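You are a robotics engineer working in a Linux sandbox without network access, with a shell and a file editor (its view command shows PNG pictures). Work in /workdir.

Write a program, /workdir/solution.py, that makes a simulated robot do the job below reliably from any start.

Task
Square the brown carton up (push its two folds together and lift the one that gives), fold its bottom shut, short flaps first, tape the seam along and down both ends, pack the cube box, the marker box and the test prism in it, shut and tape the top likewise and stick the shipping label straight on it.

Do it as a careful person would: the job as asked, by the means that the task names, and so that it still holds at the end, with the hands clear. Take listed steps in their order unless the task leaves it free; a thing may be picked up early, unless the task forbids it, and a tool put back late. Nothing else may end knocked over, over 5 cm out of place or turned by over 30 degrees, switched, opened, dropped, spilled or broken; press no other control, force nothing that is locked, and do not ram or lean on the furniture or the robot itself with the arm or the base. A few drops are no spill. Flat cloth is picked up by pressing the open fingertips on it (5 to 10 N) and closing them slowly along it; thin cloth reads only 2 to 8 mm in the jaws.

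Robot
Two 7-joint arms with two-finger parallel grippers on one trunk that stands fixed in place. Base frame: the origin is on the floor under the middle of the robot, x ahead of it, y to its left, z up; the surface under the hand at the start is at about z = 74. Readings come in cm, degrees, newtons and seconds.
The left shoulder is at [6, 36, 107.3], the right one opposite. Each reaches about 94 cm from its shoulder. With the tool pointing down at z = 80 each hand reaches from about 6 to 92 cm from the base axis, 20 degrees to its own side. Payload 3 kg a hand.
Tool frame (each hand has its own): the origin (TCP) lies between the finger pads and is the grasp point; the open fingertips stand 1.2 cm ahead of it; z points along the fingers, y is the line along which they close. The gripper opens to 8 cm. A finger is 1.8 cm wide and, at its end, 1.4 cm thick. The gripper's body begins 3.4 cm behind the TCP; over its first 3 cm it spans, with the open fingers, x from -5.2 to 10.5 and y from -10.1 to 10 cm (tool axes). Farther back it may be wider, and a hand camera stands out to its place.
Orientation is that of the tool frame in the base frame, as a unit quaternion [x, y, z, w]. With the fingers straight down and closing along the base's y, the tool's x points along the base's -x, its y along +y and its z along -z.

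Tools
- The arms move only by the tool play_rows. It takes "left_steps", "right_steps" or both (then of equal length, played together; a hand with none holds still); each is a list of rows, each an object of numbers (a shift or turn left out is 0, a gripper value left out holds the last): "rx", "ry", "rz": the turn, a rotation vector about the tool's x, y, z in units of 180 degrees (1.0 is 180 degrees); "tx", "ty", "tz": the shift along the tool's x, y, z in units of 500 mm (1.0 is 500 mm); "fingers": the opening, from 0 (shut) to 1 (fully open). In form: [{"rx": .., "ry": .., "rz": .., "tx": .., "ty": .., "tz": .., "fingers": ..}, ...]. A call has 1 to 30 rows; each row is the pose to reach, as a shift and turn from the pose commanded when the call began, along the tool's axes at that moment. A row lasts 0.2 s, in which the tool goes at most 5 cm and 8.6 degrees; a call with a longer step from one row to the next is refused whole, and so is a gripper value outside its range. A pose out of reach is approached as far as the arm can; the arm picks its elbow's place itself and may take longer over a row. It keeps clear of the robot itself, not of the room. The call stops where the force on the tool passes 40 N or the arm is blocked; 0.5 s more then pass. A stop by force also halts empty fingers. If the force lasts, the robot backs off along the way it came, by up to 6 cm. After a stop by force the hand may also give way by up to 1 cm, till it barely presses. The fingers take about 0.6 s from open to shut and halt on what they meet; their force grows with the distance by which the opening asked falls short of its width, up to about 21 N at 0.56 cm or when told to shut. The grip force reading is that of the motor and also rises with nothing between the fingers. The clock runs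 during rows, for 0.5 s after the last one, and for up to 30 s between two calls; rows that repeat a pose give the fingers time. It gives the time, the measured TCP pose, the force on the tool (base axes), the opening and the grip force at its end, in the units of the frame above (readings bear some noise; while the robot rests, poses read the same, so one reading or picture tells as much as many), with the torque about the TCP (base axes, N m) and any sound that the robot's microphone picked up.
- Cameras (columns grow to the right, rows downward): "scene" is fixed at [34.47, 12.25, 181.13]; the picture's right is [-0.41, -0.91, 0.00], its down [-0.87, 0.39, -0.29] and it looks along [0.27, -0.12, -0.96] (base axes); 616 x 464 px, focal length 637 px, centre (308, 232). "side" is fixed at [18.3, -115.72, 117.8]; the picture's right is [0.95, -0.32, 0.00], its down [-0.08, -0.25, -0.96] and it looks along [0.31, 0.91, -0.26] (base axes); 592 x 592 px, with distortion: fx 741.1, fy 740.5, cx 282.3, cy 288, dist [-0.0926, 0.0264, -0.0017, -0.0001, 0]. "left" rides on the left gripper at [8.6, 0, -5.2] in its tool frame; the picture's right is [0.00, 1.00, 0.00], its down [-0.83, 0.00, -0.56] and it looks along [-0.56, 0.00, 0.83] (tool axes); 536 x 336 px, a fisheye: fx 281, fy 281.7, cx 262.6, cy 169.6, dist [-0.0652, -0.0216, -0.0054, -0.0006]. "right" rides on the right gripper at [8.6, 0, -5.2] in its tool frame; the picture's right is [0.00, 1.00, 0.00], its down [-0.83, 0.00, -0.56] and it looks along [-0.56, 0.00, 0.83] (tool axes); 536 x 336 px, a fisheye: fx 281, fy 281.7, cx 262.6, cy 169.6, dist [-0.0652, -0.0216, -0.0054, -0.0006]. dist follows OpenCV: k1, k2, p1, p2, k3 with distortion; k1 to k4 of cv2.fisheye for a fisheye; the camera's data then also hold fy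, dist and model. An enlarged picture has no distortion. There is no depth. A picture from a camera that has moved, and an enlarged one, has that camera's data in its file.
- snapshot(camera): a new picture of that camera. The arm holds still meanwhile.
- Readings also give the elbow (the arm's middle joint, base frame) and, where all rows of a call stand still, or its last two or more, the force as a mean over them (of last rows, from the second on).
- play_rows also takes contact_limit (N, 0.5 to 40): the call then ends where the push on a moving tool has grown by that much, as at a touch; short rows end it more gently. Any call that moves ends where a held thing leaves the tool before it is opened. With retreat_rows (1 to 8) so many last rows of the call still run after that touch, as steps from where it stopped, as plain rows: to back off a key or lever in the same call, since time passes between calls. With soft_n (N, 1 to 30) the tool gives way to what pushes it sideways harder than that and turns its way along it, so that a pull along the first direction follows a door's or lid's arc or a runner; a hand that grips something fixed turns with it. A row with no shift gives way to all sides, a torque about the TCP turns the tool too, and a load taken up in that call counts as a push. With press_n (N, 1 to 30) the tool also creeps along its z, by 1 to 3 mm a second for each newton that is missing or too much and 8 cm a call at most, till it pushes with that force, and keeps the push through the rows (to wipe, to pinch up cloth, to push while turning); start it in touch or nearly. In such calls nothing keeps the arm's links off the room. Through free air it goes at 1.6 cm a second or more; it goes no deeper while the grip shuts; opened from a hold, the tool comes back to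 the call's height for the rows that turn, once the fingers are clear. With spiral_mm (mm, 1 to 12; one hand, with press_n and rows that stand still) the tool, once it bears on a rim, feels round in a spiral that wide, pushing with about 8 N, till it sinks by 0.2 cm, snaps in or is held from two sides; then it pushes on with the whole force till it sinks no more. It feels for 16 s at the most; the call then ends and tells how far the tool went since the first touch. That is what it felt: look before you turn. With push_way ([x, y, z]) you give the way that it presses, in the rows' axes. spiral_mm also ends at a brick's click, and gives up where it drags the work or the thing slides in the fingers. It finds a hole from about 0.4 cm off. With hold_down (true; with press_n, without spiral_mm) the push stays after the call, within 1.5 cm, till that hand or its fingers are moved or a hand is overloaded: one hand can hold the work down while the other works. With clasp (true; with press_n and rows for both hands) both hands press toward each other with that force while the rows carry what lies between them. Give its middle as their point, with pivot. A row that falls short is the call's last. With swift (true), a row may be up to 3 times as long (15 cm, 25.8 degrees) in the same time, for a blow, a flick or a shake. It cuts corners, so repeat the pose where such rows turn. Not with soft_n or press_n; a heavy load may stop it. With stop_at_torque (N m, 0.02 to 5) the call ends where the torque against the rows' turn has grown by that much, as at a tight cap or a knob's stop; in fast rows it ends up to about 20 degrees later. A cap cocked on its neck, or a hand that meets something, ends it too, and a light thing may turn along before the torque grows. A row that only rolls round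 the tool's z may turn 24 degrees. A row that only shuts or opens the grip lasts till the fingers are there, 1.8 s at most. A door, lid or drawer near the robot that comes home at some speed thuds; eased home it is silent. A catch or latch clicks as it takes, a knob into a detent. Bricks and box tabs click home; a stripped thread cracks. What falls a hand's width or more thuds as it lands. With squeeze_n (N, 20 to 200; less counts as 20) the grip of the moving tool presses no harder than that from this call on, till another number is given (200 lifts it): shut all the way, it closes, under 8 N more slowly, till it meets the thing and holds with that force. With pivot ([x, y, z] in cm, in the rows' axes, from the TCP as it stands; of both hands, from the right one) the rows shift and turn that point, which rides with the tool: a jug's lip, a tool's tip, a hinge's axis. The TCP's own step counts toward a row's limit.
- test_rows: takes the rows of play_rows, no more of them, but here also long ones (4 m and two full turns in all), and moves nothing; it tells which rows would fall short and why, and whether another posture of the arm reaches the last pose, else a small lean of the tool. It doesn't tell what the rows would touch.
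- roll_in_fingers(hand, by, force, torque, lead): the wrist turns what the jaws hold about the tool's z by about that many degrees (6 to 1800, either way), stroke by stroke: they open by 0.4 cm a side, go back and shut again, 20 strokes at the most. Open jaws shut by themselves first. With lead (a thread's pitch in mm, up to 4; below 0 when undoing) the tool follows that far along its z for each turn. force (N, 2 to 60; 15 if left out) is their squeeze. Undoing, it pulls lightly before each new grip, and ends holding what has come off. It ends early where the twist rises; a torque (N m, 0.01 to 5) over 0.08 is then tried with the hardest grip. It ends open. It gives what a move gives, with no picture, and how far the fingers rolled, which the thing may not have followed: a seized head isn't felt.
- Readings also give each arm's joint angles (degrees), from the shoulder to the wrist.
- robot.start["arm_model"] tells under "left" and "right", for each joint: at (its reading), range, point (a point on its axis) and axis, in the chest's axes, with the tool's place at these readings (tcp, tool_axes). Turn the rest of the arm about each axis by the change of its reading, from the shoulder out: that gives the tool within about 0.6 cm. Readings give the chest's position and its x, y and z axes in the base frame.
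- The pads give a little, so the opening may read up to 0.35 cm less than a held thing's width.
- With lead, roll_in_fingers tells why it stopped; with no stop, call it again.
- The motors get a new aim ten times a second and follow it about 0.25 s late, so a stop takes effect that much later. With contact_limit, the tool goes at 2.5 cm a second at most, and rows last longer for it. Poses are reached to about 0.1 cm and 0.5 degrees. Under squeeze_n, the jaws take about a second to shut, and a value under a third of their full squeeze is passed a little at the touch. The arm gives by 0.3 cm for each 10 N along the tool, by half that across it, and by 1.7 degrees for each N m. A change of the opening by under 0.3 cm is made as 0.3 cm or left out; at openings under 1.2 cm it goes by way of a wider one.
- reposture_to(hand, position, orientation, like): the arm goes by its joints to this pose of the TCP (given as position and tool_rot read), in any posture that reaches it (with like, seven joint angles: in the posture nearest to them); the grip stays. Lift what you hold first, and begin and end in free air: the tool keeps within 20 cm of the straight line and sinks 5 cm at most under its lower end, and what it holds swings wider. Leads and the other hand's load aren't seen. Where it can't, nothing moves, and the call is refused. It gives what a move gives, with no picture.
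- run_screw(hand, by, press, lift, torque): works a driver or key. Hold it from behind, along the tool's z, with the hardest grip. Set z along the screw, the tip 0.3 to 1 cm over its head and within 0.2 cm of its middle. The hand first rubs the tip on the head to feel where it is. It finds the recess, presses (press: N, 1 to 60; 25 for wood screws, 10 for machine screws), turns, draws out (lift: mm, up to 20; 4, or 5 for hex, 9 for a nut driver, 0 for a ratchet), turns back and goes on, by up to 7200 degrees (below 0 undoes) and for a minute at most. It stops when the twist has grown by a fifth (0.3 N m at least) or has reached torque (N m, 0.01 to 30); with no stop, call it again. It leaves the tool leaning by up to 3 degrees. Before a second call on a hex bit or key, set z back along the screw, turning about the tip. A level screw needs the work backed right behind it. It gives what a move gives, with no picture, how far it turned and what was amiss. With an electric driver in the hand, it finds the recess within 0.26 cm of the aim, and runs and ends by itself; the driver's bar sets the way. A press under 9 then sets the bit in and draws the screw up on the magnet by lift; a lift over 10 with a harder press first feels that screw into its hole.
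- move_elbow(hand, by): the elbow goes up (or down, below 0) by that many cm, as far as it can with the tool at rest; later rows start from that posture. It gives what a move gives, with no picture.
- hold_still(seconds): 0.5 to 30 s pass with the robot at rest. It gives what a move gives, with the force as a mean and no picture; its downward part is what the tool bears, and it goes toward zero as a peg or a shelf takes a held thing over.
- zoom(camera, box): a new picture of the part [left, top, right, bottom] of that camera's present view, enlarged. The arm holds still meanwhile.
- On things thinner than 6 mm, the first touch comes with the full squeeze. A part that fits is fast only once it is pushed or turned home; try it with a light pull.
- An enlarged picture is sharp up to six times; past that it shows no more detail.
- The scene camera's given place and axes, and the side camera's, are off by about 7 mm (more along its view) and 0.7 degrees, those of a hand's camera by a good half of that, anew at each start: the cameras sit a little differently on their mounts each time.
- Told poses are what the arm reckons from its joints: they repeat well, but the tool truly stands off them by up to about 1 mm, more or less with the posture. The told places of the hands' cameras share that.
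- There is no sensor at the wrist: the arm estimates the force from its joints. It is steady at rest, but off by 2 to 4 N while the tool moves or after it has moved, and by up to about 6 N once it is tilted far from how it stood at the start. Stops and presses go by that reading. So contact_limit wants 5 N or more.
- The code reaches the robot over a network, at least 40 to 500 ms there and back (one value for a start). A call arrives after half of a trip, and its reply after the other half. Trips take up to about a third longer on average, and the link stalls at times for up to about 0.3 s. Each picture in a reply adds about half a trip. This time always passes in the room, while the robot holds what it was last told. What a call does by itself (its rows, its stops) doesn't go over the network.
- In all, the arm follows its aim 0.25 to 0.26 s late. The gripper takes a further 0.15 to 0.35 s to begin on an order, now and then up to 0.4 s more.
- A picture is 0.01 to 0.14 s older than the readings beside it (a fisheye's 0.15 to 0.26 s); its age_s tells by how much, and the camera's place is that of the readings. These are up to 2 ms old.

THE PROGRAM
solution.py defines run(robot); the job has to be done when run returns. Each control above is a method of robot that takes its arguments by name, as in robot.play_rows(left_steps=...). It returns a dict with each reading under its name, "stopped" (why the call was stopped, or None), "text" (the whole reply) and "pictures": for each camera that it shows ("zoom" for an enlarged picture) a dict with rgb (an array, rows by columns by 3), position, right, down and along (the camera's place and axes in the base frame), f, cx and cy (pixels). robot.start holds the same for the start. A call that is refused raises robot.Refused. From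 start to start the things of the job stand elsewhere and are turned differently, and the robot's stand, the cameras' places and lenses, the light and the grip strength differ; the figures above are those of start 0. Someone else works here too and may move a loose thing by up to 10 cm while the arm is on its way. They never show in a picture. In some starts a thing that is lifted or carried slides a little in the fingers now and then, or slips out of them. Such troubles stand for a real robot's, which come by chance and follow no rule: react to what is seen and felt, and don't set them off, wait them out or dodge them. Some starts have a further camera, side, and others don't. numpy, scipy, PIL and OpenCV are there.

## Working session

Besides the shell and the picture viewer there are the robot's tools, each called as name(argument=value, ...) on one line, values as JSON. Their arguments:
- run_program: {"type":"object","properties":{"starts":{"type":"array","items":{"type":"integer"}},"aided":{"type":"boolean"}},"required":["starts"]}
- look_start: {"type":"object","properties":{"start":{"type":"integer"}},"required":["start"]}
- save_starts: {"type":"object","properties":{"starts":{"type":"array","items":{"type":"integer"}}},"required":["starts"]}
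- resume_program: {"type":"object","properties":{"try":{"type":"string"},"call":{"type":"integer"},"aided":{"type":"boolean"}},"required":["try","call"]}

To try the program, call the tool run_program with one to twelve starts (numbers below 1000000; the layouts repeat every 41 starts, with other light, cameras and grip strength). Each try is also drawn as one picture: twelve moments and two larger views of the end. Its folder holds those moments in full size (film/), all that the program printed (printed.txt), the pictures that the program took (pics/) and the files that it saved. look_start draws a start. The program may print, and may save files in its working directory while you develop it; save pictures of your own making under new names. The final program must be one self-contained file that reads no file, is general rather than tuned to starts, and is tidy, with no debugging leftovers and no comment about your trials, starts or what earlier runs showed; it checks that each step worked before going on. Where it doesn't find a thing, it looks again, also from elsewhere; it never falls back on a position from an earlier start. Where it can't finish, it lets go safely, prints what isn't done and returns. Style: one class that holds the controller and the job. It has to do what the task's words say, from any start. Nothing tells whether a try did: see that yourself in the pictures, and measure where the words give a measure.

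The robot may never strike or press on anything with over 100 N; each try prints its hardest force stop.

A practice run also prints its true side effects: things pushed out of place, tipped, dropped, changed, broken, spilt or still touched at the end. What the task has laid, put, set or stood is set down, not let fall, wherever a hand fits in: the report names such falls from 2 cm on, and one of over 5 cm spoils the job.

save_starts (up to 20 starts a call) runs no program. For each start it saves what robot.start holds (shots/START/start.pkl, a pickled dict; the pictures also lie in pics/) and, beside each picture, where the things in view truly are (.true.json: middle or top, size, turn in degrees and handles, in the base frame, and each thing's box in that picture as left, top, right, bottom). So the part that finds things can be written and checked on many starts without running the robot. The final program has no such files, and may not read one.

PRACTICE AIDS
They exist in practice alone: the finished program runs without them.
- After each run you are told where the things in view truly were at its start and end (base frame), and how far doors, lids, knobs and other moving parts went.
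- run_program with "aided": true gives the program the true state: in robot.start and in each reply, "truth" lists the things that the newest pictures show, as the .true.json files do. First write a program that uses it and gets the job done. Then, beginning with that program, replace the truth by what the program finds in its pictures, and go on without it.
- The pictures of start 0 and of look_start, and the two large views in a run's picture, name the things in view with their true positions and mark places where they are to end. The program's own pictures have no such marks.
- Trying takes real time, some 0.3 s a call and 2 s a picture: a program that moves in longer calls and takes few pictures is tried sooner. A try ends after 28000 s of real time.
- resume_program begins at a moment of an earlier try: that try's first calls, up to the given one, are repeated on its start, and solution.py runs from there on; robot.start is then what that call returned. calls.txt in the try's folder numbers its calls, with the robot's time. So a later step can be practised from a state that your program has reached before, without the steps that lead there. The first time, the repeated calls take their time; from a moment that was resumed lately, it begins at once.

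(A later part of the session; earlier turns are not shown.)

```bash
cd /workdir; ls; wc -l src/*.py; cat mk
```

```text
__pycache__
aid.py
dev.py
dry.py
ex0.py
ex1.py
ex2.py
ex3.py
fl.py
gn.py
kp.py
ks.py
lay.py
lib.py
mk
mont.py
old
ortho.py
pics
plan.py
runs
shots
slow.py
solution.py
sq.py
src
start0
su.py
t1.py
t2.py
tab.json
v
vt.py
   243 src/a_head.py
   240 src/b_vision.py
   282 src/c_robot.py
   378 src/d_look.py
   248 src/e_square.py
   148 src/f_fold.py
   293 src/g_tape.py
   104 src/h_pack.py
   103 src/i_label.py
    22 src/y_run.py
  2061 total
#!/usr/bin/env python
"""./mk [first=STAGE] [last=STAGE] [from=RUNDIR:STAGE] [quiet] [final] [extra.py]"""
import sys,glob,base64,pickle,types
o=dict(a.split('=') if '=' in a else (a,1) for a in sys.argv[1:])
src=''.join(open(f).read() for f in sorted(glob.glob('/workdir/src/*.py')))
if 'final' not in o:
    st=None
    if 'from' in o:
        d,s=o['from'].split(':'); d=glob.glob(f'/workdir/runs/{d}*')[0]; S=pickle.load(open(f'{d}/state_{s}.pkl','rb'))
        for c in S['camera'].values(): c.rgb=c.rgb*0
        import zlib
        st=base64.b64encode(zlib.compress(pickle.dumps(S))).decode(); print('resume',d.split('/')[-1],'call',S['ncall'])
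    src+=open('/workdir/aid.py').read().replace('base64.b64decode(STATE)','__import__("zlib").decompress(base64.b64decode(STATE))')
    src+=f'\nFIRST,LAST,STATE,LOUD,LOUDPLAN,HOVER={o.get("first")!r},{o.get("last")!r},{st!r},{"quiet" not in o},{"plans" in o},{"hover" in o}\n'
    for k in o:
        if k.endswith('.py'): src+=open('/workdir/'+k).read()
compile(src,'solution.py','exec'); open('/workdir/solution.py','w').write(src)
```

```bash
cd /workdir; cat src/a_head.py src/b_vision.py
```

```text
"""Erect a carton, pack it, tape it shut and label it, with two arms and their hand cameras.

Lengths are in cm and angles in degrees, in the robot's base frame. A pose is (position, axes).
"""
import re
from types import SimpleNamespace

import cv2
import numpy as np
from scipy.spatial.transform import Rotation

X, Y, Z = np.eye(3)
HANDS = ("left", "right")
TABLE = 74.0
TIP = 1.2  # the fingertips stand this far ahead of the TCP

# The carton: inner length and width, height of its walls, width of its flaps, thickness of the card.
LENGTH, WIDTH, WALL, FLAP, SHORT_FLAP, CARD = 22.0, 16.0, 10.1, 8.0, 7.65, 0.35
LID = WALL + 2 * CARD  # height of the shut carton
STATION_YAW = -40.0  # heading of the seam while the carton is folded and packed
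SQUEEZE = 0.5  # each hand aims this far into a wall that it clasps


class Stopped(RuntimeError):
    """A move did not go as it should; the step may be tried again."""


class Unseen(RuntimeError):
    """The pictures do not show what was looked for."""


# ---------------------------------------------------------------- geometry

def vec(*values):
    return np.array(values, float)


def unit(v):
    return np.asarray(v, float) / np.linalg.norm(v)


def sin(angle):
    return np.sin(np.radians(angle))


def cos(angle):
    return np.cos(np.radians(angle))


def wrap(angle, period=360.0):
    return (angle + period / 2) % period - period / 2


def heading(v):
    return np.degrees(np.arctan2(v[1], v[0]))


def turn(axis, angle):
    return Rotation.from_rotvec(unit(axis) * np.radians(angle)).as_matrix()


def frame(z, x=None, y=None):
    """Axes with the given z, and with x or y as near as can be to the one given."""
    z = unit(z)
    x = unit(x - z * (x @ z)) if y is None else unit(np.cross(y, z))
    return np.column_stack([x, np.cross(z, x), z])


def leaning(side, lean):
    """Direction of fingers that point down from a hand which leans toward `side`."""
    return -Z * cos(lean) - side * sin(lean)


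def shifted(pose, by):
    return (pose[0] + by, *pose[1:])


def angle_between(a, b):
    return np.degrees(np.arccos(np.clip((np.trace(a.T @ b) - 1) / 2, -1, 1)))


def blend(a, b, count):
    """`count` even steps from pose a to pose b."""
    twist = Rotation.from_matrix(a[1].T @ b[1]).as_rotvec()
    return [(a[0] + (b[0] - a[0]) * f, a[1] @ Rotation.from_rotvec(twist * f).as_matrix(), *b[2:])
            for f in np.arange(1, count + 1) / count]


def in_steps(paths, step, swing):
    """Cut paths of equal length, whose poses are reached together, into short steps."""
    out = {hand: [path[0]] for hand, path in paths.items()}
    for i in range(1, len(next(iter(paths.values())))):
        need = max(max(np.linalg.norm(p[i][0] - p[i - 1][0]) / step, angle_between(p[i - 1][1], p[i][1]) / swing)
                   for p in paths.values())
        for hand, path in paths.items():
            out[hand] += blend(path[i - 1], path[i], max(1, int(np.ceil(need - 1e-3))))
    return out


def joined(*parts):
    """Moves of one hand or both, which follow each other, as a path of the same length for each hand."""
    paths = {hand: [next(part[hand][0] for part in parts if hand in part)]
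             for hand in HANDS if any(hand in part for part in parts)}
    for part in parts:
        count = max(map(len, part.values()))
        for hand, path in paths.items():
            path += part.get(hand, [])
            path += path[-1:] * (count - len(part.get(hand, [])))
    return paths


def stretch(paths, first, last):
    return {hand: path[first:last] for hand, path in paths.items()}


def block(middle, axes, size):
    """A cuboid, as an obstacle."""
    return np.asarray(middle, float), axes, np.asarray(size, float) / 2


def slab(points):
    """The cuboid with these eight corners, which come in the order that corners() gives."""
    edges = points[[4, 2, 1]] - points[0]
    return block(points.mean(0), frame(edges[2], x=edges[0]), np.linalg.norm(edges, axis=1))


def corners(box):
    signs = np.array([(i, j, k) for i in (-1, 1) for j in (-1, 1) for k in (-1, 1)])
    return box[0] + (signs * box[2]) @ box[1].T


def distance_to(points, box):
    d = np.abs((points - box[0]) @ box[1]) - box[2]
    return np.linalg.norm(np.maximum(d, 0), axis=-1) + np.minimum(d.max(-1), 0)


def place(x, y, yaw, **more):
    """Where a thing stands on the table."""
    axes = turn(Z, yaw)
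    return SimpleNamespace(at=vec(x, y, TABLE), yaw=yaw, axes=axes, u=axes[:, 0], v=axes[:, 1], **more)


# ---------------------------------------------------------------- kinematics

# Spheres (place in the tool frame, radius) that cover the hand; the last eight stand for what it holds.
HAND_BALLS = [((0, 0, -13), 4.5), ((0, -6, -12.5), 3), ((0, -7.3, -6.7), 3.4), ((0, -2.5, -6.7), 3.4),
              ((0, 2.5, -6.7), 3.4), ((0, 7.3, -6.7), 3.4), ((9.3, 0, -6.3), 1.9), ((5.5, 0, -8), 1.2),
              ((-3.6, 0, -6.2), 2.1), ((0, -3.6, -1), 2.2), ((0, 3.6, -1), 2.2)] + [((0, 0, -1), 2)] * 8
LINK_BALLS = 18


def arm_model(data, origin, axes):
    """Joint axes of one arm in the base frame, and spheres that cover its links."""
    point = np.array(data["point"]) @ axes + origin
    axis = np.array([unit(a) for a in data["axis"]]) @ axes
    tcp = np.array(data["tcp"]) @ axes + origin
    tool = Rotation.from_matrix((np.array(data["tool_axes"]) @ axes).T).as_matrix()
    fore, bulge = axis[4] * np.sign(axis[4] @ (point[4] - point[3])), -axis[5]
    balls = [(1, point[1] + 5.5 * axis[1], 6.5), (1, point[1] - 5.5 * axis[1], 6.5), (1, (point[1] + point[2]) / 2, 6),
             (2, point[2], 6), (2, point[3] + 5.5 * axis[3], 6.2), (3, point[3] - 5.5 * axis[3], 6.2),
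             (3, point[4] - 36 * fore, 6), (4, point[4] - 27 * fore, 6), (4, point[4] - 19 * fore + 3 * bulge, 5.5),
             (4, point[4] - 10 * fore + 8 * bulge, 4), (4, point[4] + 8.5 * bulge, 5.3), (5, point[4], 5.4),
             (5, tcp - 24.5 * tool[:, 2], 5), (5, tcp - 18.5 * tool[:, 2], 5), (4, point[4] + 4.3 * bulge, 5.4)]
    balls += [(3, point[3] + share * (point[4] - point[3]), 6.5) for share in (0.35, 0.55, 0.75)]
    balls += [(6, tcp + tool @ at, radius) for at, radius in HAND_BALLS]
    link, ball, radius = map(np.array, zip(*balls))
    return SimpleNamespace(zero=np.array(data["at"]), limits=np.array(data["range"]), point=point, axis=axis,
                           skew=np.array([np.cross(np.eye(3), a) for a in axis]), tcp=tcp, tool=tool,
                           link=link, ball=ball, radius=radius.astype(float))


def chain(arm, q):
    """Turn and shift of each link, for many postures at once."""
    a = np.radians(q - arm.zero)[:, :, None, None]
    own = np.eye(3) + np.sin(a) * arm.skew + (1 - np.cos(a)) * (arm.skew @ arm.skew)
    offset = arm.point - (own @ arm.point[:, :, None])[..., 0]
    axes, shift = own.copy(), offset.copy()
    for i in range(1, 7):
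        shift[:, i] = shift[:, i - 1] + (axes[:, i - 1] @ offset[:, i, :, None])[..., 0]
        axes[:, i] = axes[:, i - 1] @ own[:, i]
    return axes, shift


def tool_pose(arm, q):
    axes, shift = chain(arm, q[None])
    return axes[0, 6] @ arm.tcp + shift[0, 6], axes[0, 6] @ arm.tool


def arm_balls(arm, q):
    axes, shift = chain(arm, q.reshape(-1, 7))
    balls = (axes[:, arm.link] @ arm.ball[:, :, None])[..., 0] + shift[:, arm.link]
    return balls.reshape(*q.shape[:-1], -1, 3)


def solve(arm, q, pose, rounds=3):
    """Least joint motions that take the postures q to the pose, and how far each falls short."""
    for _ in range(rounds):
        axes, shift = chain(arm, q)
        tcp = axes[:, 6] @ arm.tcp + shift[:, 6]
        point, axis = (axes @ arm.point[:, :, None])[..., 0] + shift, (axes @ arm.axis[:, :, None])[..., 0]
        twist = Rotation.from_matrix(pose[1] @ (axes[:, 6] @ arm.tool).transpose(0, 2, 1)).as_rotvec()
        error = np.hstack([(pose[0] - tcp) / 30, twist])
        size = np.linalg.norm(error, axis=1)
        error *= np.minimum(1, 0.4 / (size + 1e-9))[:, None]
        jac = np.concatenate([np.cross(axis, tcp[:, None] - point) / 30, axis], 2)
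        change = jac @ np.linalg.solve(jac.transpose(0, 2, 1) @ jac + 1e-3 * np.eye(6), error[..., None])
        q = np.clip(q + np.degrees(change[..., 0]), *arm.limits.T)
    return q, size * 30


def postures(arm, pose, near):
    """Distinct postures that reach the pose."""
    random = np.random.default_rng(0)
    q = arm.limits.mean(1) + random.uniform(-0.45, 0.45, (300, 7)) * np.ptp(arm.limits, axis=1)
    q[:, 3] = random.uniform(70, 150, len(q))
    q[:40] = near + random.normal(0, 1, (40, 7)) * np.linspace(0, 40, 40)[:, None]
    q, short = solve(arm, q, pose, 30)
    q = q[short < 0.05]
    return q[np.sort(np.unique(np.round(q / 11), axis=0, return_index=True)[1])]


def follow(arm, q, poses):
    """How the postures q go along the poses, and how far each falls short at worst."""
    trace, worst = [], np.zeros(len(q))
    for pose in poses:
        q, short = solve(arm, q, pose)
        trace.append(q)
        worst = np.maximum(worst, short)
    return np.array(trace), worst


def ball_gap(a, a_radius, b, b_radius):
    """Gaps between two sets of spheres, pair by pair."""
    squared = (a * a).sum(-1)[..., None] + (b * b).sum(-1)[..., None, :] - 2 * a @ np.swapaxes(b, -1, -2)
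    return np.sqrt(np.maximum(squared, 0)) - a_radius[:, None] - b_radius


def hand_gap(poses, boxes):
    """Least gap between a hand at these poses and the boxes."""
    at, radius = map(np.array, zip(*HAND_BALLS[:9], HAND_BALLS[-1]))
    balls = np.array([pose[0] + at @ pose[1].T for pose in poses])
    return min((distance_to(balls, box) - radius).min() for box in boxes)


# ---------------------------------------------------------------- pictures

def project(view, points):
    """Pixels of points in a view, which is a pinhole or a fisheye picture."""
    x, y, z = np.moveaxis((points - view.position) @ view.axes, -1, 0)
    if view.dist is None:
        scale = 1 / np.maximum(z, 0.5)
    else:
        off = np.hypot(x, y) + 1e-9
        theta = np.minimum(np.arctan2(off, z), 1.4)
        scale = theta * np.polyval([*view.dist[::-1], 1], theta ** 2) / off
    return np.stack([x * scale, y * scale], -1) * view.focal + view.centre


def on_level(view, pixels, z):
    """Points at height z that these pixels of a pinhole view show."""
    flat = (np.asarray(pixels, float) - view.centre) / view.focal
    rays = np.concatenate([flat, np.ones_like(flat[..., :1])], -1) @ view.axes.T
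    return view.position + rays * (z - view.position[2]) / rays[..., 2:]


def sample(image, pixels, outside=0.0):
    pixels = pixels.astype(np.float32)
    return cv2.remap(image, pixels[..., 0], pixels[..., 1], cv2.INTER_LINEAR, borderValue=outside)


def tones(rgb, table):
    """Redness, blueness and lightness of each pixel, as logarithms against the table's colour."""
    level = np.log((cv2.GaussianBlur(rgb.astype(np.float32), (0, 0), 0.8) + 4) / (table + 4).astype(np.float32))
    return level[..., 0] - level[..., 1], level[..., 2] - level[..., 1], level[..., 1]


COLOURS = {
    "brown": lambda r, b, light: (r - b > 0.15) & (r < 0.55) & (b > -0.9) & (b < -0.06),
    "red": lambda r, b, light: (r > 0.4) & (b > -0.2) & (light > -2),
    "yellow": lambda r, b, light: (b < -0.65) & (r < 0.38) & (light > -1),
    "blue": lambda r, b, light: (b - r > 0.38) & (light > -2),
    "dark": lambda r, b, light: (light < -0.7) & (b - r > 0.02) & (b - r < 0.5),
    "white": lambda r, b, light: (b - r > 0.055) & (b - r < 0.3) & (light > -0.7),
    "pale": lambda r, b, light: (b - r > 0.035) & (light > -0.7),
}


def colour_mask(view, *names):
    return np.any([COLOURS[name](*view.tones) for name in names], axis=0).astype(np.uint8)


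def blobs(mask, least):
    """The pixels of each patch of at least that size, largest first."""
    _, labels, stats, _ = cv2.connectedComponentsWithStats(mask)
    order = 1 + np.argsort(-stats[1:, cv2.CC_STAT_AREA])
    return [np.argwhere(labels == i)[:, ::-1] for i in order if stats[i, cv2.CC_STAT_AREA] >= least]


def draw(view, hulls):
    """The share of each pixel that the convex polygons cover."""
    height, width = view.hidden.shape
    image = np.zeros((2 * height, 2 * width), np.uint8)
    for hull in hulls:
        cv2.fillConvexPoly(image, np.int32(np.clip(hull * 2 + 0.5, -9000, 9000) * 16), 255, shift=4)
    return cv2.resize(image, (width, height), interpolation=cv2.INTER_AREA).astype(np.float32) / 255


def outline(view, solids):
    """The picture of a union of convex solids, and points on its rim: two vertices, a share, a normal."""
    pixels = project(view, np.vstack(solids))
    hulls, first = [], 0
    for solid in solids:
        own = np.float32(pixels[first:first + len(solid)])
        hulls.append(first + cv2.convexHull(own, returnPoints=False)[:, 0])
        first += len(solid)
    drawn = draw(view, [pixels[hull] for hull in hulls])
    a, b = np.concatenate(hulls), np.concatenate([np.roll(hull, -1) for hull in hulls])
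    counts = np.minimum(np.linalg.norm(pixels[b] - pixels[a], axis=1) / 3 + 0.5, 300).astype(int)
    share = np.concatenate([(np.arange(n) + 0.5) / max(n, 1) for n in counts])[:, None]
    a, b = np.repeat(a, counts), np.repeat(b, counts)
    edge = pixels[b] - pixels[a]
    normal = edge[:, ::-1] * (1, -1) / np.linalg.norm(edge, axis=1, keepdims=True)
    at = pixels[a] + edge * share
    keep = np.zeros(len(at), bool)
    if len(at):
        keep = (sample(drawn, (at + 2 * normal)[None])[0] < 0.3) & (sample(view.hidden, at[None], 1.0)[0] < 0.5)
    return drawn, at[keep], a[keep], b[keep], share[keep], normal[keep]


def fit(views, masks, model, start, spread, reaches=(3, 3, 3, 2, 2, 1.2, 1.2, 0.7, 0.7, 0.5, 0.5)):
    """Fit a model's outline to masks; gives its values and the share of the rim that then agrees.

    model(values, view) gives convex solids; `spread` is how far each value may be from `start`.
    """
    start, spread = np.asarray(start, float), np.asarray(spread, float)
    values, agree = start.copy(), 0.0
    for reach in reaches:
        rows, misses = [], []
        for view, mask in zip(views, masks):
            solids = model(values, view)
            drawn, at, a, b, share, normal = outline(view, solids)
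            if len(at) < 8:
                continue
            points = np.vstack(solids)
            scale = view.focal[0] / np.mean((points - view.position) @ view.axes[:, 2])
            offsets = np.linspace(-reach, reach, 21) * scale
            lines = at[:, None] + normal[:, None] * offsets[:, None]
            misses.append(sample((mask - drawn) * (1 - view.hidden), lines).mean(1) * 2 * reach)
            pixels, slopes = project(view, points), []
            for nudge in np.eye(len(values)) * 0.02:
                moved = (project(view, np.vstack(model(values + nudge, view))) - pixels) / 0.02 / scale
                slopes.append(((moved[a] * (1 - share) + moved[b] * share) * normal).sum(1))
            rows.append(np.transpose(slopes))
        if not rows:
            return start, 0.0
        rows, misses = np.vstack(rows), np.concatenate(misses)
        weight = 1 / (1 + (misses / (0.3 * reach if reach < 1 else reach)) ** 2) ** 2 / reach ** 2
        values += np.linalg.solve((rows.T * weight) @ rows + np.diag(spread ** -2),
                                  (rows.T * weight) @ misses + (start - values) / spread ** 2)
        agree = np.mean(np.abs(misses) < 0.6 * reach)
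    return values, agree


def resampled(view, axes, focal, centre, size):
    """The view as a pinhole camera at the same place would see it."""
    new = SimpleNamespace(**{**vars(view), "axes": axes, "focal": vec(focal, focal), "centre": centre, "dist": None})
    flat = (np.stack(np.meshgrid(np.arange(size[0]), np.arange(size[1])), -1) - centre) / focal
    pixels = project(view, view.position + 50 * (flat @ axes[:, :2].T + axes[:, 2]))
    new.rgb, new.tones = sample(view.rgb, pixels), [sample(tone, pixels) for tone in view.tones]
    new.hidden = sample(view.hidden, pixels, 1.0)
    return new


def close_up(view, point, radius, size=220):
    """A square view of the ball of that radius round the point."""
    way = point - view.position
    focal = size / 2 * np.linalg.norm(way) / radius
    return resampled(view, frame(way, x=view.axes[:, 0]), focal, vec(size, size) / 2, (size, size))


def overhead(view):
    """A view straight down in which a pixel shows the same spot of the table for every camera."""
    centre = (view.position[:2] - (15, -90))[::-1] * 3
    return resampled(view, np.column_stack([-Y, -X, -Z]), 3 * (view.position[2] - TABLE), (480, 330) - centre, (480, 330))


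# ---------------------------------------------------------------- shapes, as lists of convex solids

def cuboid(low, high):
    return corners(block(np.add(low, high) / 2, np.eye(3), np.subtract(high, low)))


def disc(x, y, radius, *heights):
    return np.array([(x + radius * cos(a), y + radius * sin(a), z) for a in range(0, 360, 15) for z in heights])


def standing_at(solids, x, y, yaw):
    axes = turn(Z, yaw)
    return [solid @ axes.T + (x, y, TABLE) for solid in solids]


OPEN, FOLDED, SHUT = (0, 0, 0, 0), (50, 88, 50, 88), (90, 90, 90, 90)


def carton_shape(opening, lower, upper):
    """Walls and flaps about the carton's middle: x along it, y across, z toward the upper flaps.

    Walls count from the one at -y, anticlockwise; a flap's angle is 90 when it is folded shut.
    """
    slant = WIDTH * vec(cos(opening), sin(opening), 0) / 2
    ends = [i * LENGTH / 2 * X + j * slant for i, j in ((-1, -1), (1, -1), (1, 1), (-1, 1))]
    solids = []
    for i in range(4):
        a, b = ends[i], ends[(i + 1) % 4]
        along = (b - a) / (LENGTH, WIDTH)[i % 2]
        out, half, width = vec(along[1], -along[0], 0), WALL / 2 - CARD * (i % 2), (FLAP, SHORT_FLAP)[i % 2]
        solids.append(np.array([p + out * d + Z * z for p in (a, b) for d in (0, CARD) for z in (-half, half)]))
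        for sign, angle in ((-1, lower[i]), (1, upper[i])):
            way, face = sign * Z * cos(angle) - out * sin(angle), out * cos(angle) + sign * Z * sin(angle)
            solids.append(np.array([p + sign * half * Z + way * r + face * d for p in (a + 0.3 * along, b - 0.3 * along)
                                    for r in (0, width) for d in (0, CARD)]))
    return solids


def lying_shape(opening, far=OPEN):
    """The carton on its long wall, about the middle of that wall on the table."""
    lift = vec(WIDTH / 2 * cos(opening), 0, WIDTH / 2 * sin(opening) + CARD)
    return [solid[:, [0, 2, 1]] + lift for solid in carton_shape(opening, OPEN, far)]


def upright_shape(opening, lower, upper):
    """The carton on its lower flaps, about the spot of the table under its middle."""
    return [solid + Z * (hinge_height(lower) - WALL / 2) for solid in carton_shape(opening, lower, upper)]


def hinge_height(lower):
    """Height of the upper long flaps' folds above the table."""
    return WALL + (CARD if lower == SHUT else FLAP + 0.1)


# Each item: length, width, height, colours, shape.
ITEMS = {
    "marker box": (9.0, 4.6, 3.4, ("blue",), [cuboid((-4.5, -2.3, 0), (4.5, 2.3, 3.4))]),
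    "test prism": (10.0, 4.2, 3.6, ("yellow",),
                   [np.array([(x, 2.1 * cos(a), 1.8 + 2.1 * sin(a)) for x in (-5, 5) for a in range(0, 360, 60)])]),
    "cube box": (8.2, 5.4, 3.0, ("white",), [cuboid((-4.1, -2.7, 0), (4.1, 2.7, 3.0))]),
}

# The items in the order of packing: the height at which each is held, its place along the seam, the height of what
# it is set on, and the roll of the hand that gets it there past the end walls.
PACKING = {
    "cube box": SimpleNamespace(grip=2.3, along=-2.1, floor=CARD, roll=18),
    "marker box": SimpleNamespace(grip=2.6, along=0.4, floor=CARD, roll=0),
    "test prism": SimpleNamespace(grip=2.0, along=0.4, floor=CARD + 3.4, roll=0),
}
PACKING_LEAN = 20.0

# The tape gun's frame has its origin in the handle's middle, x toward the nose and z along the roller.
GUN_LEVEL = 2.9
GUN_RED = [cuboid((-6.3, -1, GUN_LEVEL - 1.35), (6.3, 1, GUN_LEVEL + 1.35)), disc(12.3, 2.8, 3.4, 2 * GUN_LEVEL)]
ROLLER, ROLLER_RADIUS = vec(23.4, -3.45, 0), 1.3
GUN_BALANCE = vec(10, 1.7, 0)
GUN_GRIP = vec(5, 0, 0.3), frame(leaning(-X, 24), x=X)


def gun_boxes(gun):
    """The lying gun as obstacles: handle, roll and nose."""
    parts = (((0, 0, 2.3), 0, (13, 2.4, 4.6)), ((12.6, 2.7, 2.9), 0, (10, 10, 5.8)), ((12.6, 2.7, 2.9), 45, (10, 10, 5.8)),
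             ((20.7, -1.8, 2.9), -25, (9, 3.6, 5.8)))
    return [block(gun.at + gun.axes @ at, gun.axes @ turn(Z, yaw), size) for at, yaw, size in parts]


def gun_balls(grip):
    """Spheres, in the tool frame, that cover the gun when the tool has this pose in the gun's frame."""
    parts = ((-5, 0, 1.9), (-1, 0, 1.9), (10.2, 2.7, 3.3), (12.6, 5.1, 3.3), (15, 2.7, 3.3), (12.6, 0.3, 3.3), (19, -1.5, 3.1), (22.5, -2.7, 3.2))
    return [((vec(x, y, 0) - grip[0]) @ grip[1], radius) for x, y, radius in parts]


# The label lies on its feeder with its free end toward +x; the leaflet leans back toward +x.
LABEL_LENGTH, LABEL_WIDTH, FEEDER_HEIGHT = 11.4, 7.6, 7.5
LABEL_SHAPE = [cuboid((-LABEL_LENGTH / 2, -LABEL_WIDTH / 2, FEEDER_HEIGHT), (LABEL_LENGTH / 2, LABEL_WIDTH / 2, FEEDER_HEIGHT))]
LEAFLET = block((7.65, 0, 13.25), turn(Y, 30), (0.4, 42, 30.6))
```

```bash
cd /workdir; cat src/c_robot.py
```

```text
def other(hand):
    return HANDS[hand == "left"]


class CartonJob:
    """The controller of both arms, and the job."""

    def __init__(self, robot):
        self.robot, self.now = robot, robot.start
        origin, axes = np.array(self.now["chest position"]), np.array(self.now["chest axes"])
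        self.arm = {hand: arm_model(self.now["arm_model"][hand], origin, axes) for hand in HANDS}
        self.aim = {hand: self.pose(hand) for hand in HANDS}
        self.camera = {hand: self.camera_of(hand, self.now["pictures"][hand]) for hand in HANDS}
        self.columns = [block(arm.point[0] - 15 * Z, np.eye(3), (16, 16, 44)) for arm in self.arm.values()]
        self.columns.append(block(origin - 20 * X, np.eye(3), (12, 12, 200)))
        self.things = {}
        self.near_edge, self.right_end, self.left_end = 20.0, -90.0, 70.0
        self.gun = self.gun_home = self.carton = self.label = self.leaflet = self.station = self.lying_place = None
        self.items, self.sounds = {}, []
        self.held = dict.fromkeys(HANDS)
        self.lower, self.label_side = OPEN, 1

    # ------------------------------------------------------------ readings and plain moves

    def call(self, control, **arguments):
        reply = getattr(self.robot, control)(**arguments)
        if "left_position" in reply:
            self.now = reply
        self.sounds += re.findall(r"\w+", " ".join(re.findall(r"heard: (.*)", reply["text"])))
        for hand in HANDS:
            emptied = self.held[hand] != "label" and self.opening(hand) < 1
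            told = "the held thing left" in reply["text"] and f"({other(hand)} hand)" not in reply["text"]
            if self.held[hand] and (emptied or told):
                name = self.held[hand]
                self.carry(hand)
                self.aim = {each: self.pose(each) for each in HANDS}
                raise Stopped(f"the {name} slipped out of the hand")
        return reply

    def pose(self, hand):
        return vec(*self.now[hand + "_position"]), Rotation.from_quat(self.now[hand + "_tool_rot"]).as_matrix()

    def joints(self, hand):
        return vec(*self.now[hand + "_joint angles"])

    def force(self, hand):
        return vec(*self.now.get(hand + "_mean force", self.now[hand + "_force"]))

    def opening(self, hand):
        return self.now[hand + "_grip_width"]

    def wait(self, seconds):
        self.call("hold_still", seconds=seconds)

    def try_move(self, step=3.5, swing=7.5, rest=2, options=None, **paths):
        """Take the hands through poses, each with an opening or not; gives the reason if they stopped."""
        count = max(len(path) for path in paths.values())
        paths = {hand: [self.aim[hand], *path] + [path[-1]] * (count - len(path)) for hand, path in paths.items()}
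        rows = {hand: path[1:] + path[-1:] * rest for hand, path in in_steps(paths, step, swing).items()}
        while any(rows.values()):
            size = min(next((i for i, row in enumerate(path[:30]) if angle_between(self.aim[hand][1], row[1]) > 160),
                            min(len(path), 30)) for hand, path in rows.items())
            steps = {hand + "_steps": [self.row(hand, *row) for row in path[:size]] for hand, path in rows.items()}
            try:
                reply = self.call("play_rows", **steps, **(options or {}))
            except self.robot.Refused as refusal:
                return str(refusal)
            trouble = reply["stopped"] or ("a pose is out of reach" if "out of reach" in reply["text"] else None)
            if trouble:
                self.aim.update({hand: self.pose(hand) for hand in (HANDS if reply["stopped"] else rows)})
                brushed = re.search(r"row (\d+) \(\w+ hand\): the held thing left", trouble)
                if not brushed:
                    return trouble
                size = int(brushed[1])
            else:
                self.aim.update({hand: path[size - 1][:2] for hand, path in rows.items()})
            rows = {hand: path[size:] for hand, path in rows.items()}
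        return None

    def move(self, **arguments):
        trouble = self.try_move(**arguments)
        if trouble:
            raise Stopped(f"a move was stopped ({trouble})")

    def attempt(self, action, *arguments, **named):
        """Do an action; if it is stopped, take the hands clear. Tells whether it ran to its end."""
        try:
            action(*arguments, **named)
        except Stopped:
            self.back_off()
            return False
        return True

    def back_off(self):
        """Draw the hands back along their fingers, and up."""
        for hand in HANDS[::-1]:
            position, axes = self.aim[hand]
            if self.held[hand] is None and self.now[hand + "_gripper_force"] > 5:
                self.try_move(**{hand: [(position, axes, min(self.opening(hand) + 2.5, 8))]})
            back, clear = position - 3 * axes[:, 2], TABLE + (38 if self.held[hand] == "tape gun" else 27)
            if position[2] < clear:
                self.try_move(step=1.5, **{hand: [(back, axes), (back + Z * max(clear - back[2], 0), axes)]})

    def row(self, hand, position, axes, opening=None):
        start, start_axes = self.aim[hand]
        shift = start_axes.T @ (position - start) / 50
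        twist = Rotation.from_matrix(start_axes.T @ axes).as_rotvec() / np.pi
        row = dict(zip(("tx", "ty", "tz", "rx", "ry", "rz"), map(float, (*shift, *twist))))
        return row if opening is None else {**row, "fingers": float(opening) / 8}

    def grip(self, **openings):
        self.move(**{hand: [(*self.aim[hand], opening)] for hand, opening in openings.items()})

    def withdraw(self, step=2.5, **shifts):
        self.move(step=step, rest=0, **{hand: [shifted(self.aim[hand], by)] for hand, by in shifts.items()})

    # ------------------------------------------------------------ choosing postures and getting there

    def boxes(self, *without):
        return [box for name, boxes in self.things.items() if name not in without for box in boxes]

    def room_gap(self, hand, q, count=None, past_other=False):
        """Least gap to the room of the first `count` spheres of the arm, for each posture."""
        arm = self.arm[hand]
        balls, radius = arm_balls(arm, q)[..., :count, :], arm.radius[:count]
        gap = np.minimum(self.left_end + 8 - balls[..., 1], balls[..., 2] - TABLE)
        for box in self.boxes():
            gap = np.minimum(gap, distance_to(balls, box))
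        for i, column in enumerate(self.columns):
            first = 7 if i == HANDS.index(hand) else 0
            gap[..., first:] = np.minimum(gap[..., first:], distance_to(balls[..., first:, :], column))
        gap = np.minimum((gap - radius).min(-1), (arm.limits[3, 1] - 8 - q[..., 3]) / 2)
        if count is None:
            own = ball_gap(balls[..., LINK_BALLS + 2:, :], radius[LINK_BALLS + 2:], balls[..., :8, :], radius[:8])
            gap = np.minimum(gap, 2 + own.min((-1, -2)))
        if past_other:
            second = self.arm[other(hand)]
            fixed = arm_balls(second, self.joints(other(hand)))
            gap = np.minimum(gap, ball_gap(balls, radius, fixed, second.radius).min((-1, -2)) - 1.5)
        return gap

    def ways(self, hand, poses, start=None):
        """The best joint traces along the poses, and their costs."""
        arm, now = self.arm[hand], self.joints(hand)
        q = postures(arm, poses[0], now) if start is None else start[None]
        if not len(q):
            return np.tile(now, (len(poses), 1, 1)), vec(1e4)
        trace, short = follow(arm, q, poses)
        margin = np.minimum(trace - arm.limits[:, 0], arm.limits[:, 1] - trace).min((0, 2))
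        speed = np.abs(np.diff(trace, axis=0, prepend=trace[:1])).max((0, 2))
        gap = self.room_gap(hand, trace, LINK_BALLS).min(0)
        cost = (np.maximum(4 - gap, 0) ** 2 + np.maximum(4 - margin / 5, 0) ** 2 + np.maximum(speed / 5 - 3, 0) ** 2
                + 100 * np.maximum(short - 0.3, 0) + np.abs(q - now) @ (1, 1, 1, 0.5, 0.6, 0.5, 0.3) / 150)
        best = np.argsort(cost)[:20]
        return trace[:, best], cost[best]

    def plan(self, keep=(), **paths):
        """The cost of the best postures from which the hands can follow the paths, and those postures.

        Hands named in `keep` begin in the posture that they have.
        """
        count = max(len(path) for path in paths.values())
        poses = in_steps({hand: list(path) + [path[-1]] * (count - len(path)) for hand, path in paths.items()}, 4.5, 9)
        found = {hand: self.ways(hand, path, self.joints(hand) if hand in keep else None) for hand, path in poses.items()}
        if len(found) == 1:
            (hand, (trace, cost)), = found.items()
            return cost[0], {hand: trace[:, 0]}
        (left, left_cost), (right, right_cost) = found["left"], found["right"]
        some = np.linspace(0, len(left) - 1, min(len(left), 40)).astype(int)
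        gap = ball_gap(arm_balls(self.arm["left"], left[some])[:, :, None], self.arm["left"].radius,
                       arm_balls(self.arm["right"], right[some])[:, None], self.arm["right"].radius)
        gap[..., LINK_BALLS:, LINK_BALLS:] = gap[..., LINK_BALLS - 3:, -8:] = gap[..., -8:, LINK_BALLS - 3:] = 99
        cost = left_cost[:, None] + right_cost + np.maximum(5 - gap.min((0, 3, 4)), 0) ** 2
        i, j = np.unravel_index(cost.argmin(), cost.shape)
        return cost[i, j], {"left": left[:, i], "right": right[:, j]}

    def prepare(self, *choices, keep=()):
        """Bring the hands to the start of the best of these sets of paths; gives its number."""
        plans = [self.plan(keep, **paths) for paths in choices]
        best = int(np.argmin([cost for cost, _ in plans]))
        cost, traces = plans[best]
        if cost > 60:
            raise RuntimeError("the arms have no posture for the next move")
        goals = {hand: trace[0] for hand, trace in traces.items() if hand not in keep}
        if len(traces) == 1:
            (hand, trace), = traces.items()
            if self.room_gap(hand, trace, past_other=True).min() < min(3, self.room_gap(hand, trace).min()):
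                self.retire(other(hand))
        self.travel(**goals)
        for hand in goals:
            self.aim[hand] = self.pose(hand)
        return best

    def route(self, hand, goal, seed=0):
        """Postures by way of which the arm gets to the goal clear of everything, or None."""
        arm, start, random = self.arm[hand], self.joints(hand), np.random.default_rng(seed)
        ends = self.room_gap(hand, np.array([start, goal]), past_other=True)
        if ends[1] < min(0.5, self.room_gap(hand, goal[None])[0]):
            return None
        knots = np.linspace(start, goal, 4)[None]
        for scatter in (0, 25, 15, 40, 15, 8)[seed > 0:]:
            knots = np.repeat(knots, 100 if scatter else 1, 0)
            knots[1:, 1:3] += scatter * (random.normal(size=(len(knots) - 1, 2, 7)) * 0.6
                                         + random.normal(size=(len(knots) - 1, 1, 7)) * 0.8) * vec(1, 0.7, 1, 0.7, 1, 1, 1)
            knots[:, 1:3] = np.clip(knots[:, 1:3], arm.limits[:, 0] + 5, arm.limits[:, 1] - 5)
            q = np.concatenate([np.linspace(knots[:, i], knots[:, i + 1], 9, axis=1) for i in range(3)], 1)
            way = np.cumsum(np.abs(np.diff(q, axis=1, prepend=q[:, :1])).max(2), 1)
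            wanted = np.minimum(3.5, np.minimum(ends[0] + way / 20, ends[1] + (way[:, -1:] - way) / 20))
            lack = np.maximum(wanted - self.room_gap(hand, q, past_other=True), 0).max(1)
            lack[0] += seed > 0 and scatter == 25
            best = np.argmin(lack * 100 + way[:, -1])
            knots = knots[best:best + 1]
            if lack[best] < 0.5:
                return knots[0] if scatter else knots[0, ::3]
        return knots[0] if lack[best] < 2 else None

    def travel(self, **goals):
        """Bring the arms into these postures, one after the other; an arm that is in the way makes room first."""
        for order in (list(goals), list(goals)[::-1]):
            if all(self.go_round(hand, goals[hand]) for hand in order):
                return
        for order in (list(goals), list(goals)[::-1]):
            self.retire(other(order[0]))
            if all(self.go_round(hand, goals[hand]) for hand in order):
                return
        raise RuntimeError("an arm finds no clear way")

    def go_round(self, hand, goal):
        """Take the arm to the posture by a clear route, if it has one that the robot accepts."""
        for seed in range(5):
            knots = self.route(hand, goal, seed)
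            if knots is None:
                return False
            try:
                for a, b in zip(knots, knots[1:]):
                    self.swing(hand, a, b)
            except self.robot.Refused:
                continue
            return True
        return False

    def swing(self, hand, a, b):
        """Go by the joints from posture a to b, in legs that keep near a straight line."""
        arm = self.arm[hand]
        points = [tool_pose(arm, q)[0] for q in (a, (a + b) / 2, b)]
        bow = np.linalg.norm(points[1] - (points[0] + points[2]) / 2)
        if bow > 6 or points[1][2] < min(points[0][2], points[2][2]) - 2 or np.abs(b - a)[:6].max() > 80:
            self.swing(hand, a, (a + b) / 2)
            self.swing(hand, (a + b) / 2, b)
        elif np.abs(b - self.joints(hand)).max() > 0.7:
            position, axes = tool_pose(arm, b)
            reply = self.call("reposture_to", hand=hand, position=position.tolist(), like=b.tolist(),
                              orientation=Rotation.from_matrix(axes).as_quat().tolist())
            self.aim[hand] = self.pose(hand)
            if reply["stopped"]:
                raise Stopped(f"an arm was stopped on its way ({reply['stopped']})")

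    def lookout(self, hand, target):
        """A pose, out of the other hand's way, whose camera looks at the target."""
        side = unit(vec(-16, 26 if hand == "left" else -26, 0))
        return vec(*target[:2], TABLE + 41) + side * 27, frame(leaning(side, 8), x=side)

    def lookout_posture(self, hand, target):
        arm = self.arm[hand]
        q = postures(arm, self.lookout(hand, target), arm.zero)
        cost = np.abs(q - arm.zero) @ (1, 1, 1, 0.5, 1, 0.5, 0.3) + 20 * np.maximum(4 - self.room_gap(hand, q), 0) ** 2
        return q[cost.argmin()]

    def retire(self, hand):
        """Take the arm out to its own side."""
        if not self.go_round(hand, self.lookout_posture(hand, vec(58, 5 if hand == "left" else -25, 0))):
            raise RuntimeError(f"the {hand} arm finds no way back")

    def carry(self, hand, name=None, balls=()):
        """Note what the hand holds, with spheres (place in the tool frame, radius) that cover it."""
        arm = self.arm[hand]
        self.held[hand] = name
        for i, (at, radius) in enumerate((list(balls) + HAND_BALLS[-8:])[:8]):
            arm.ball[i - 8], arm.radius[i - 8] = arm.tcp + arm.tool @ at, radius
        self.things.pop(name, None)
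```

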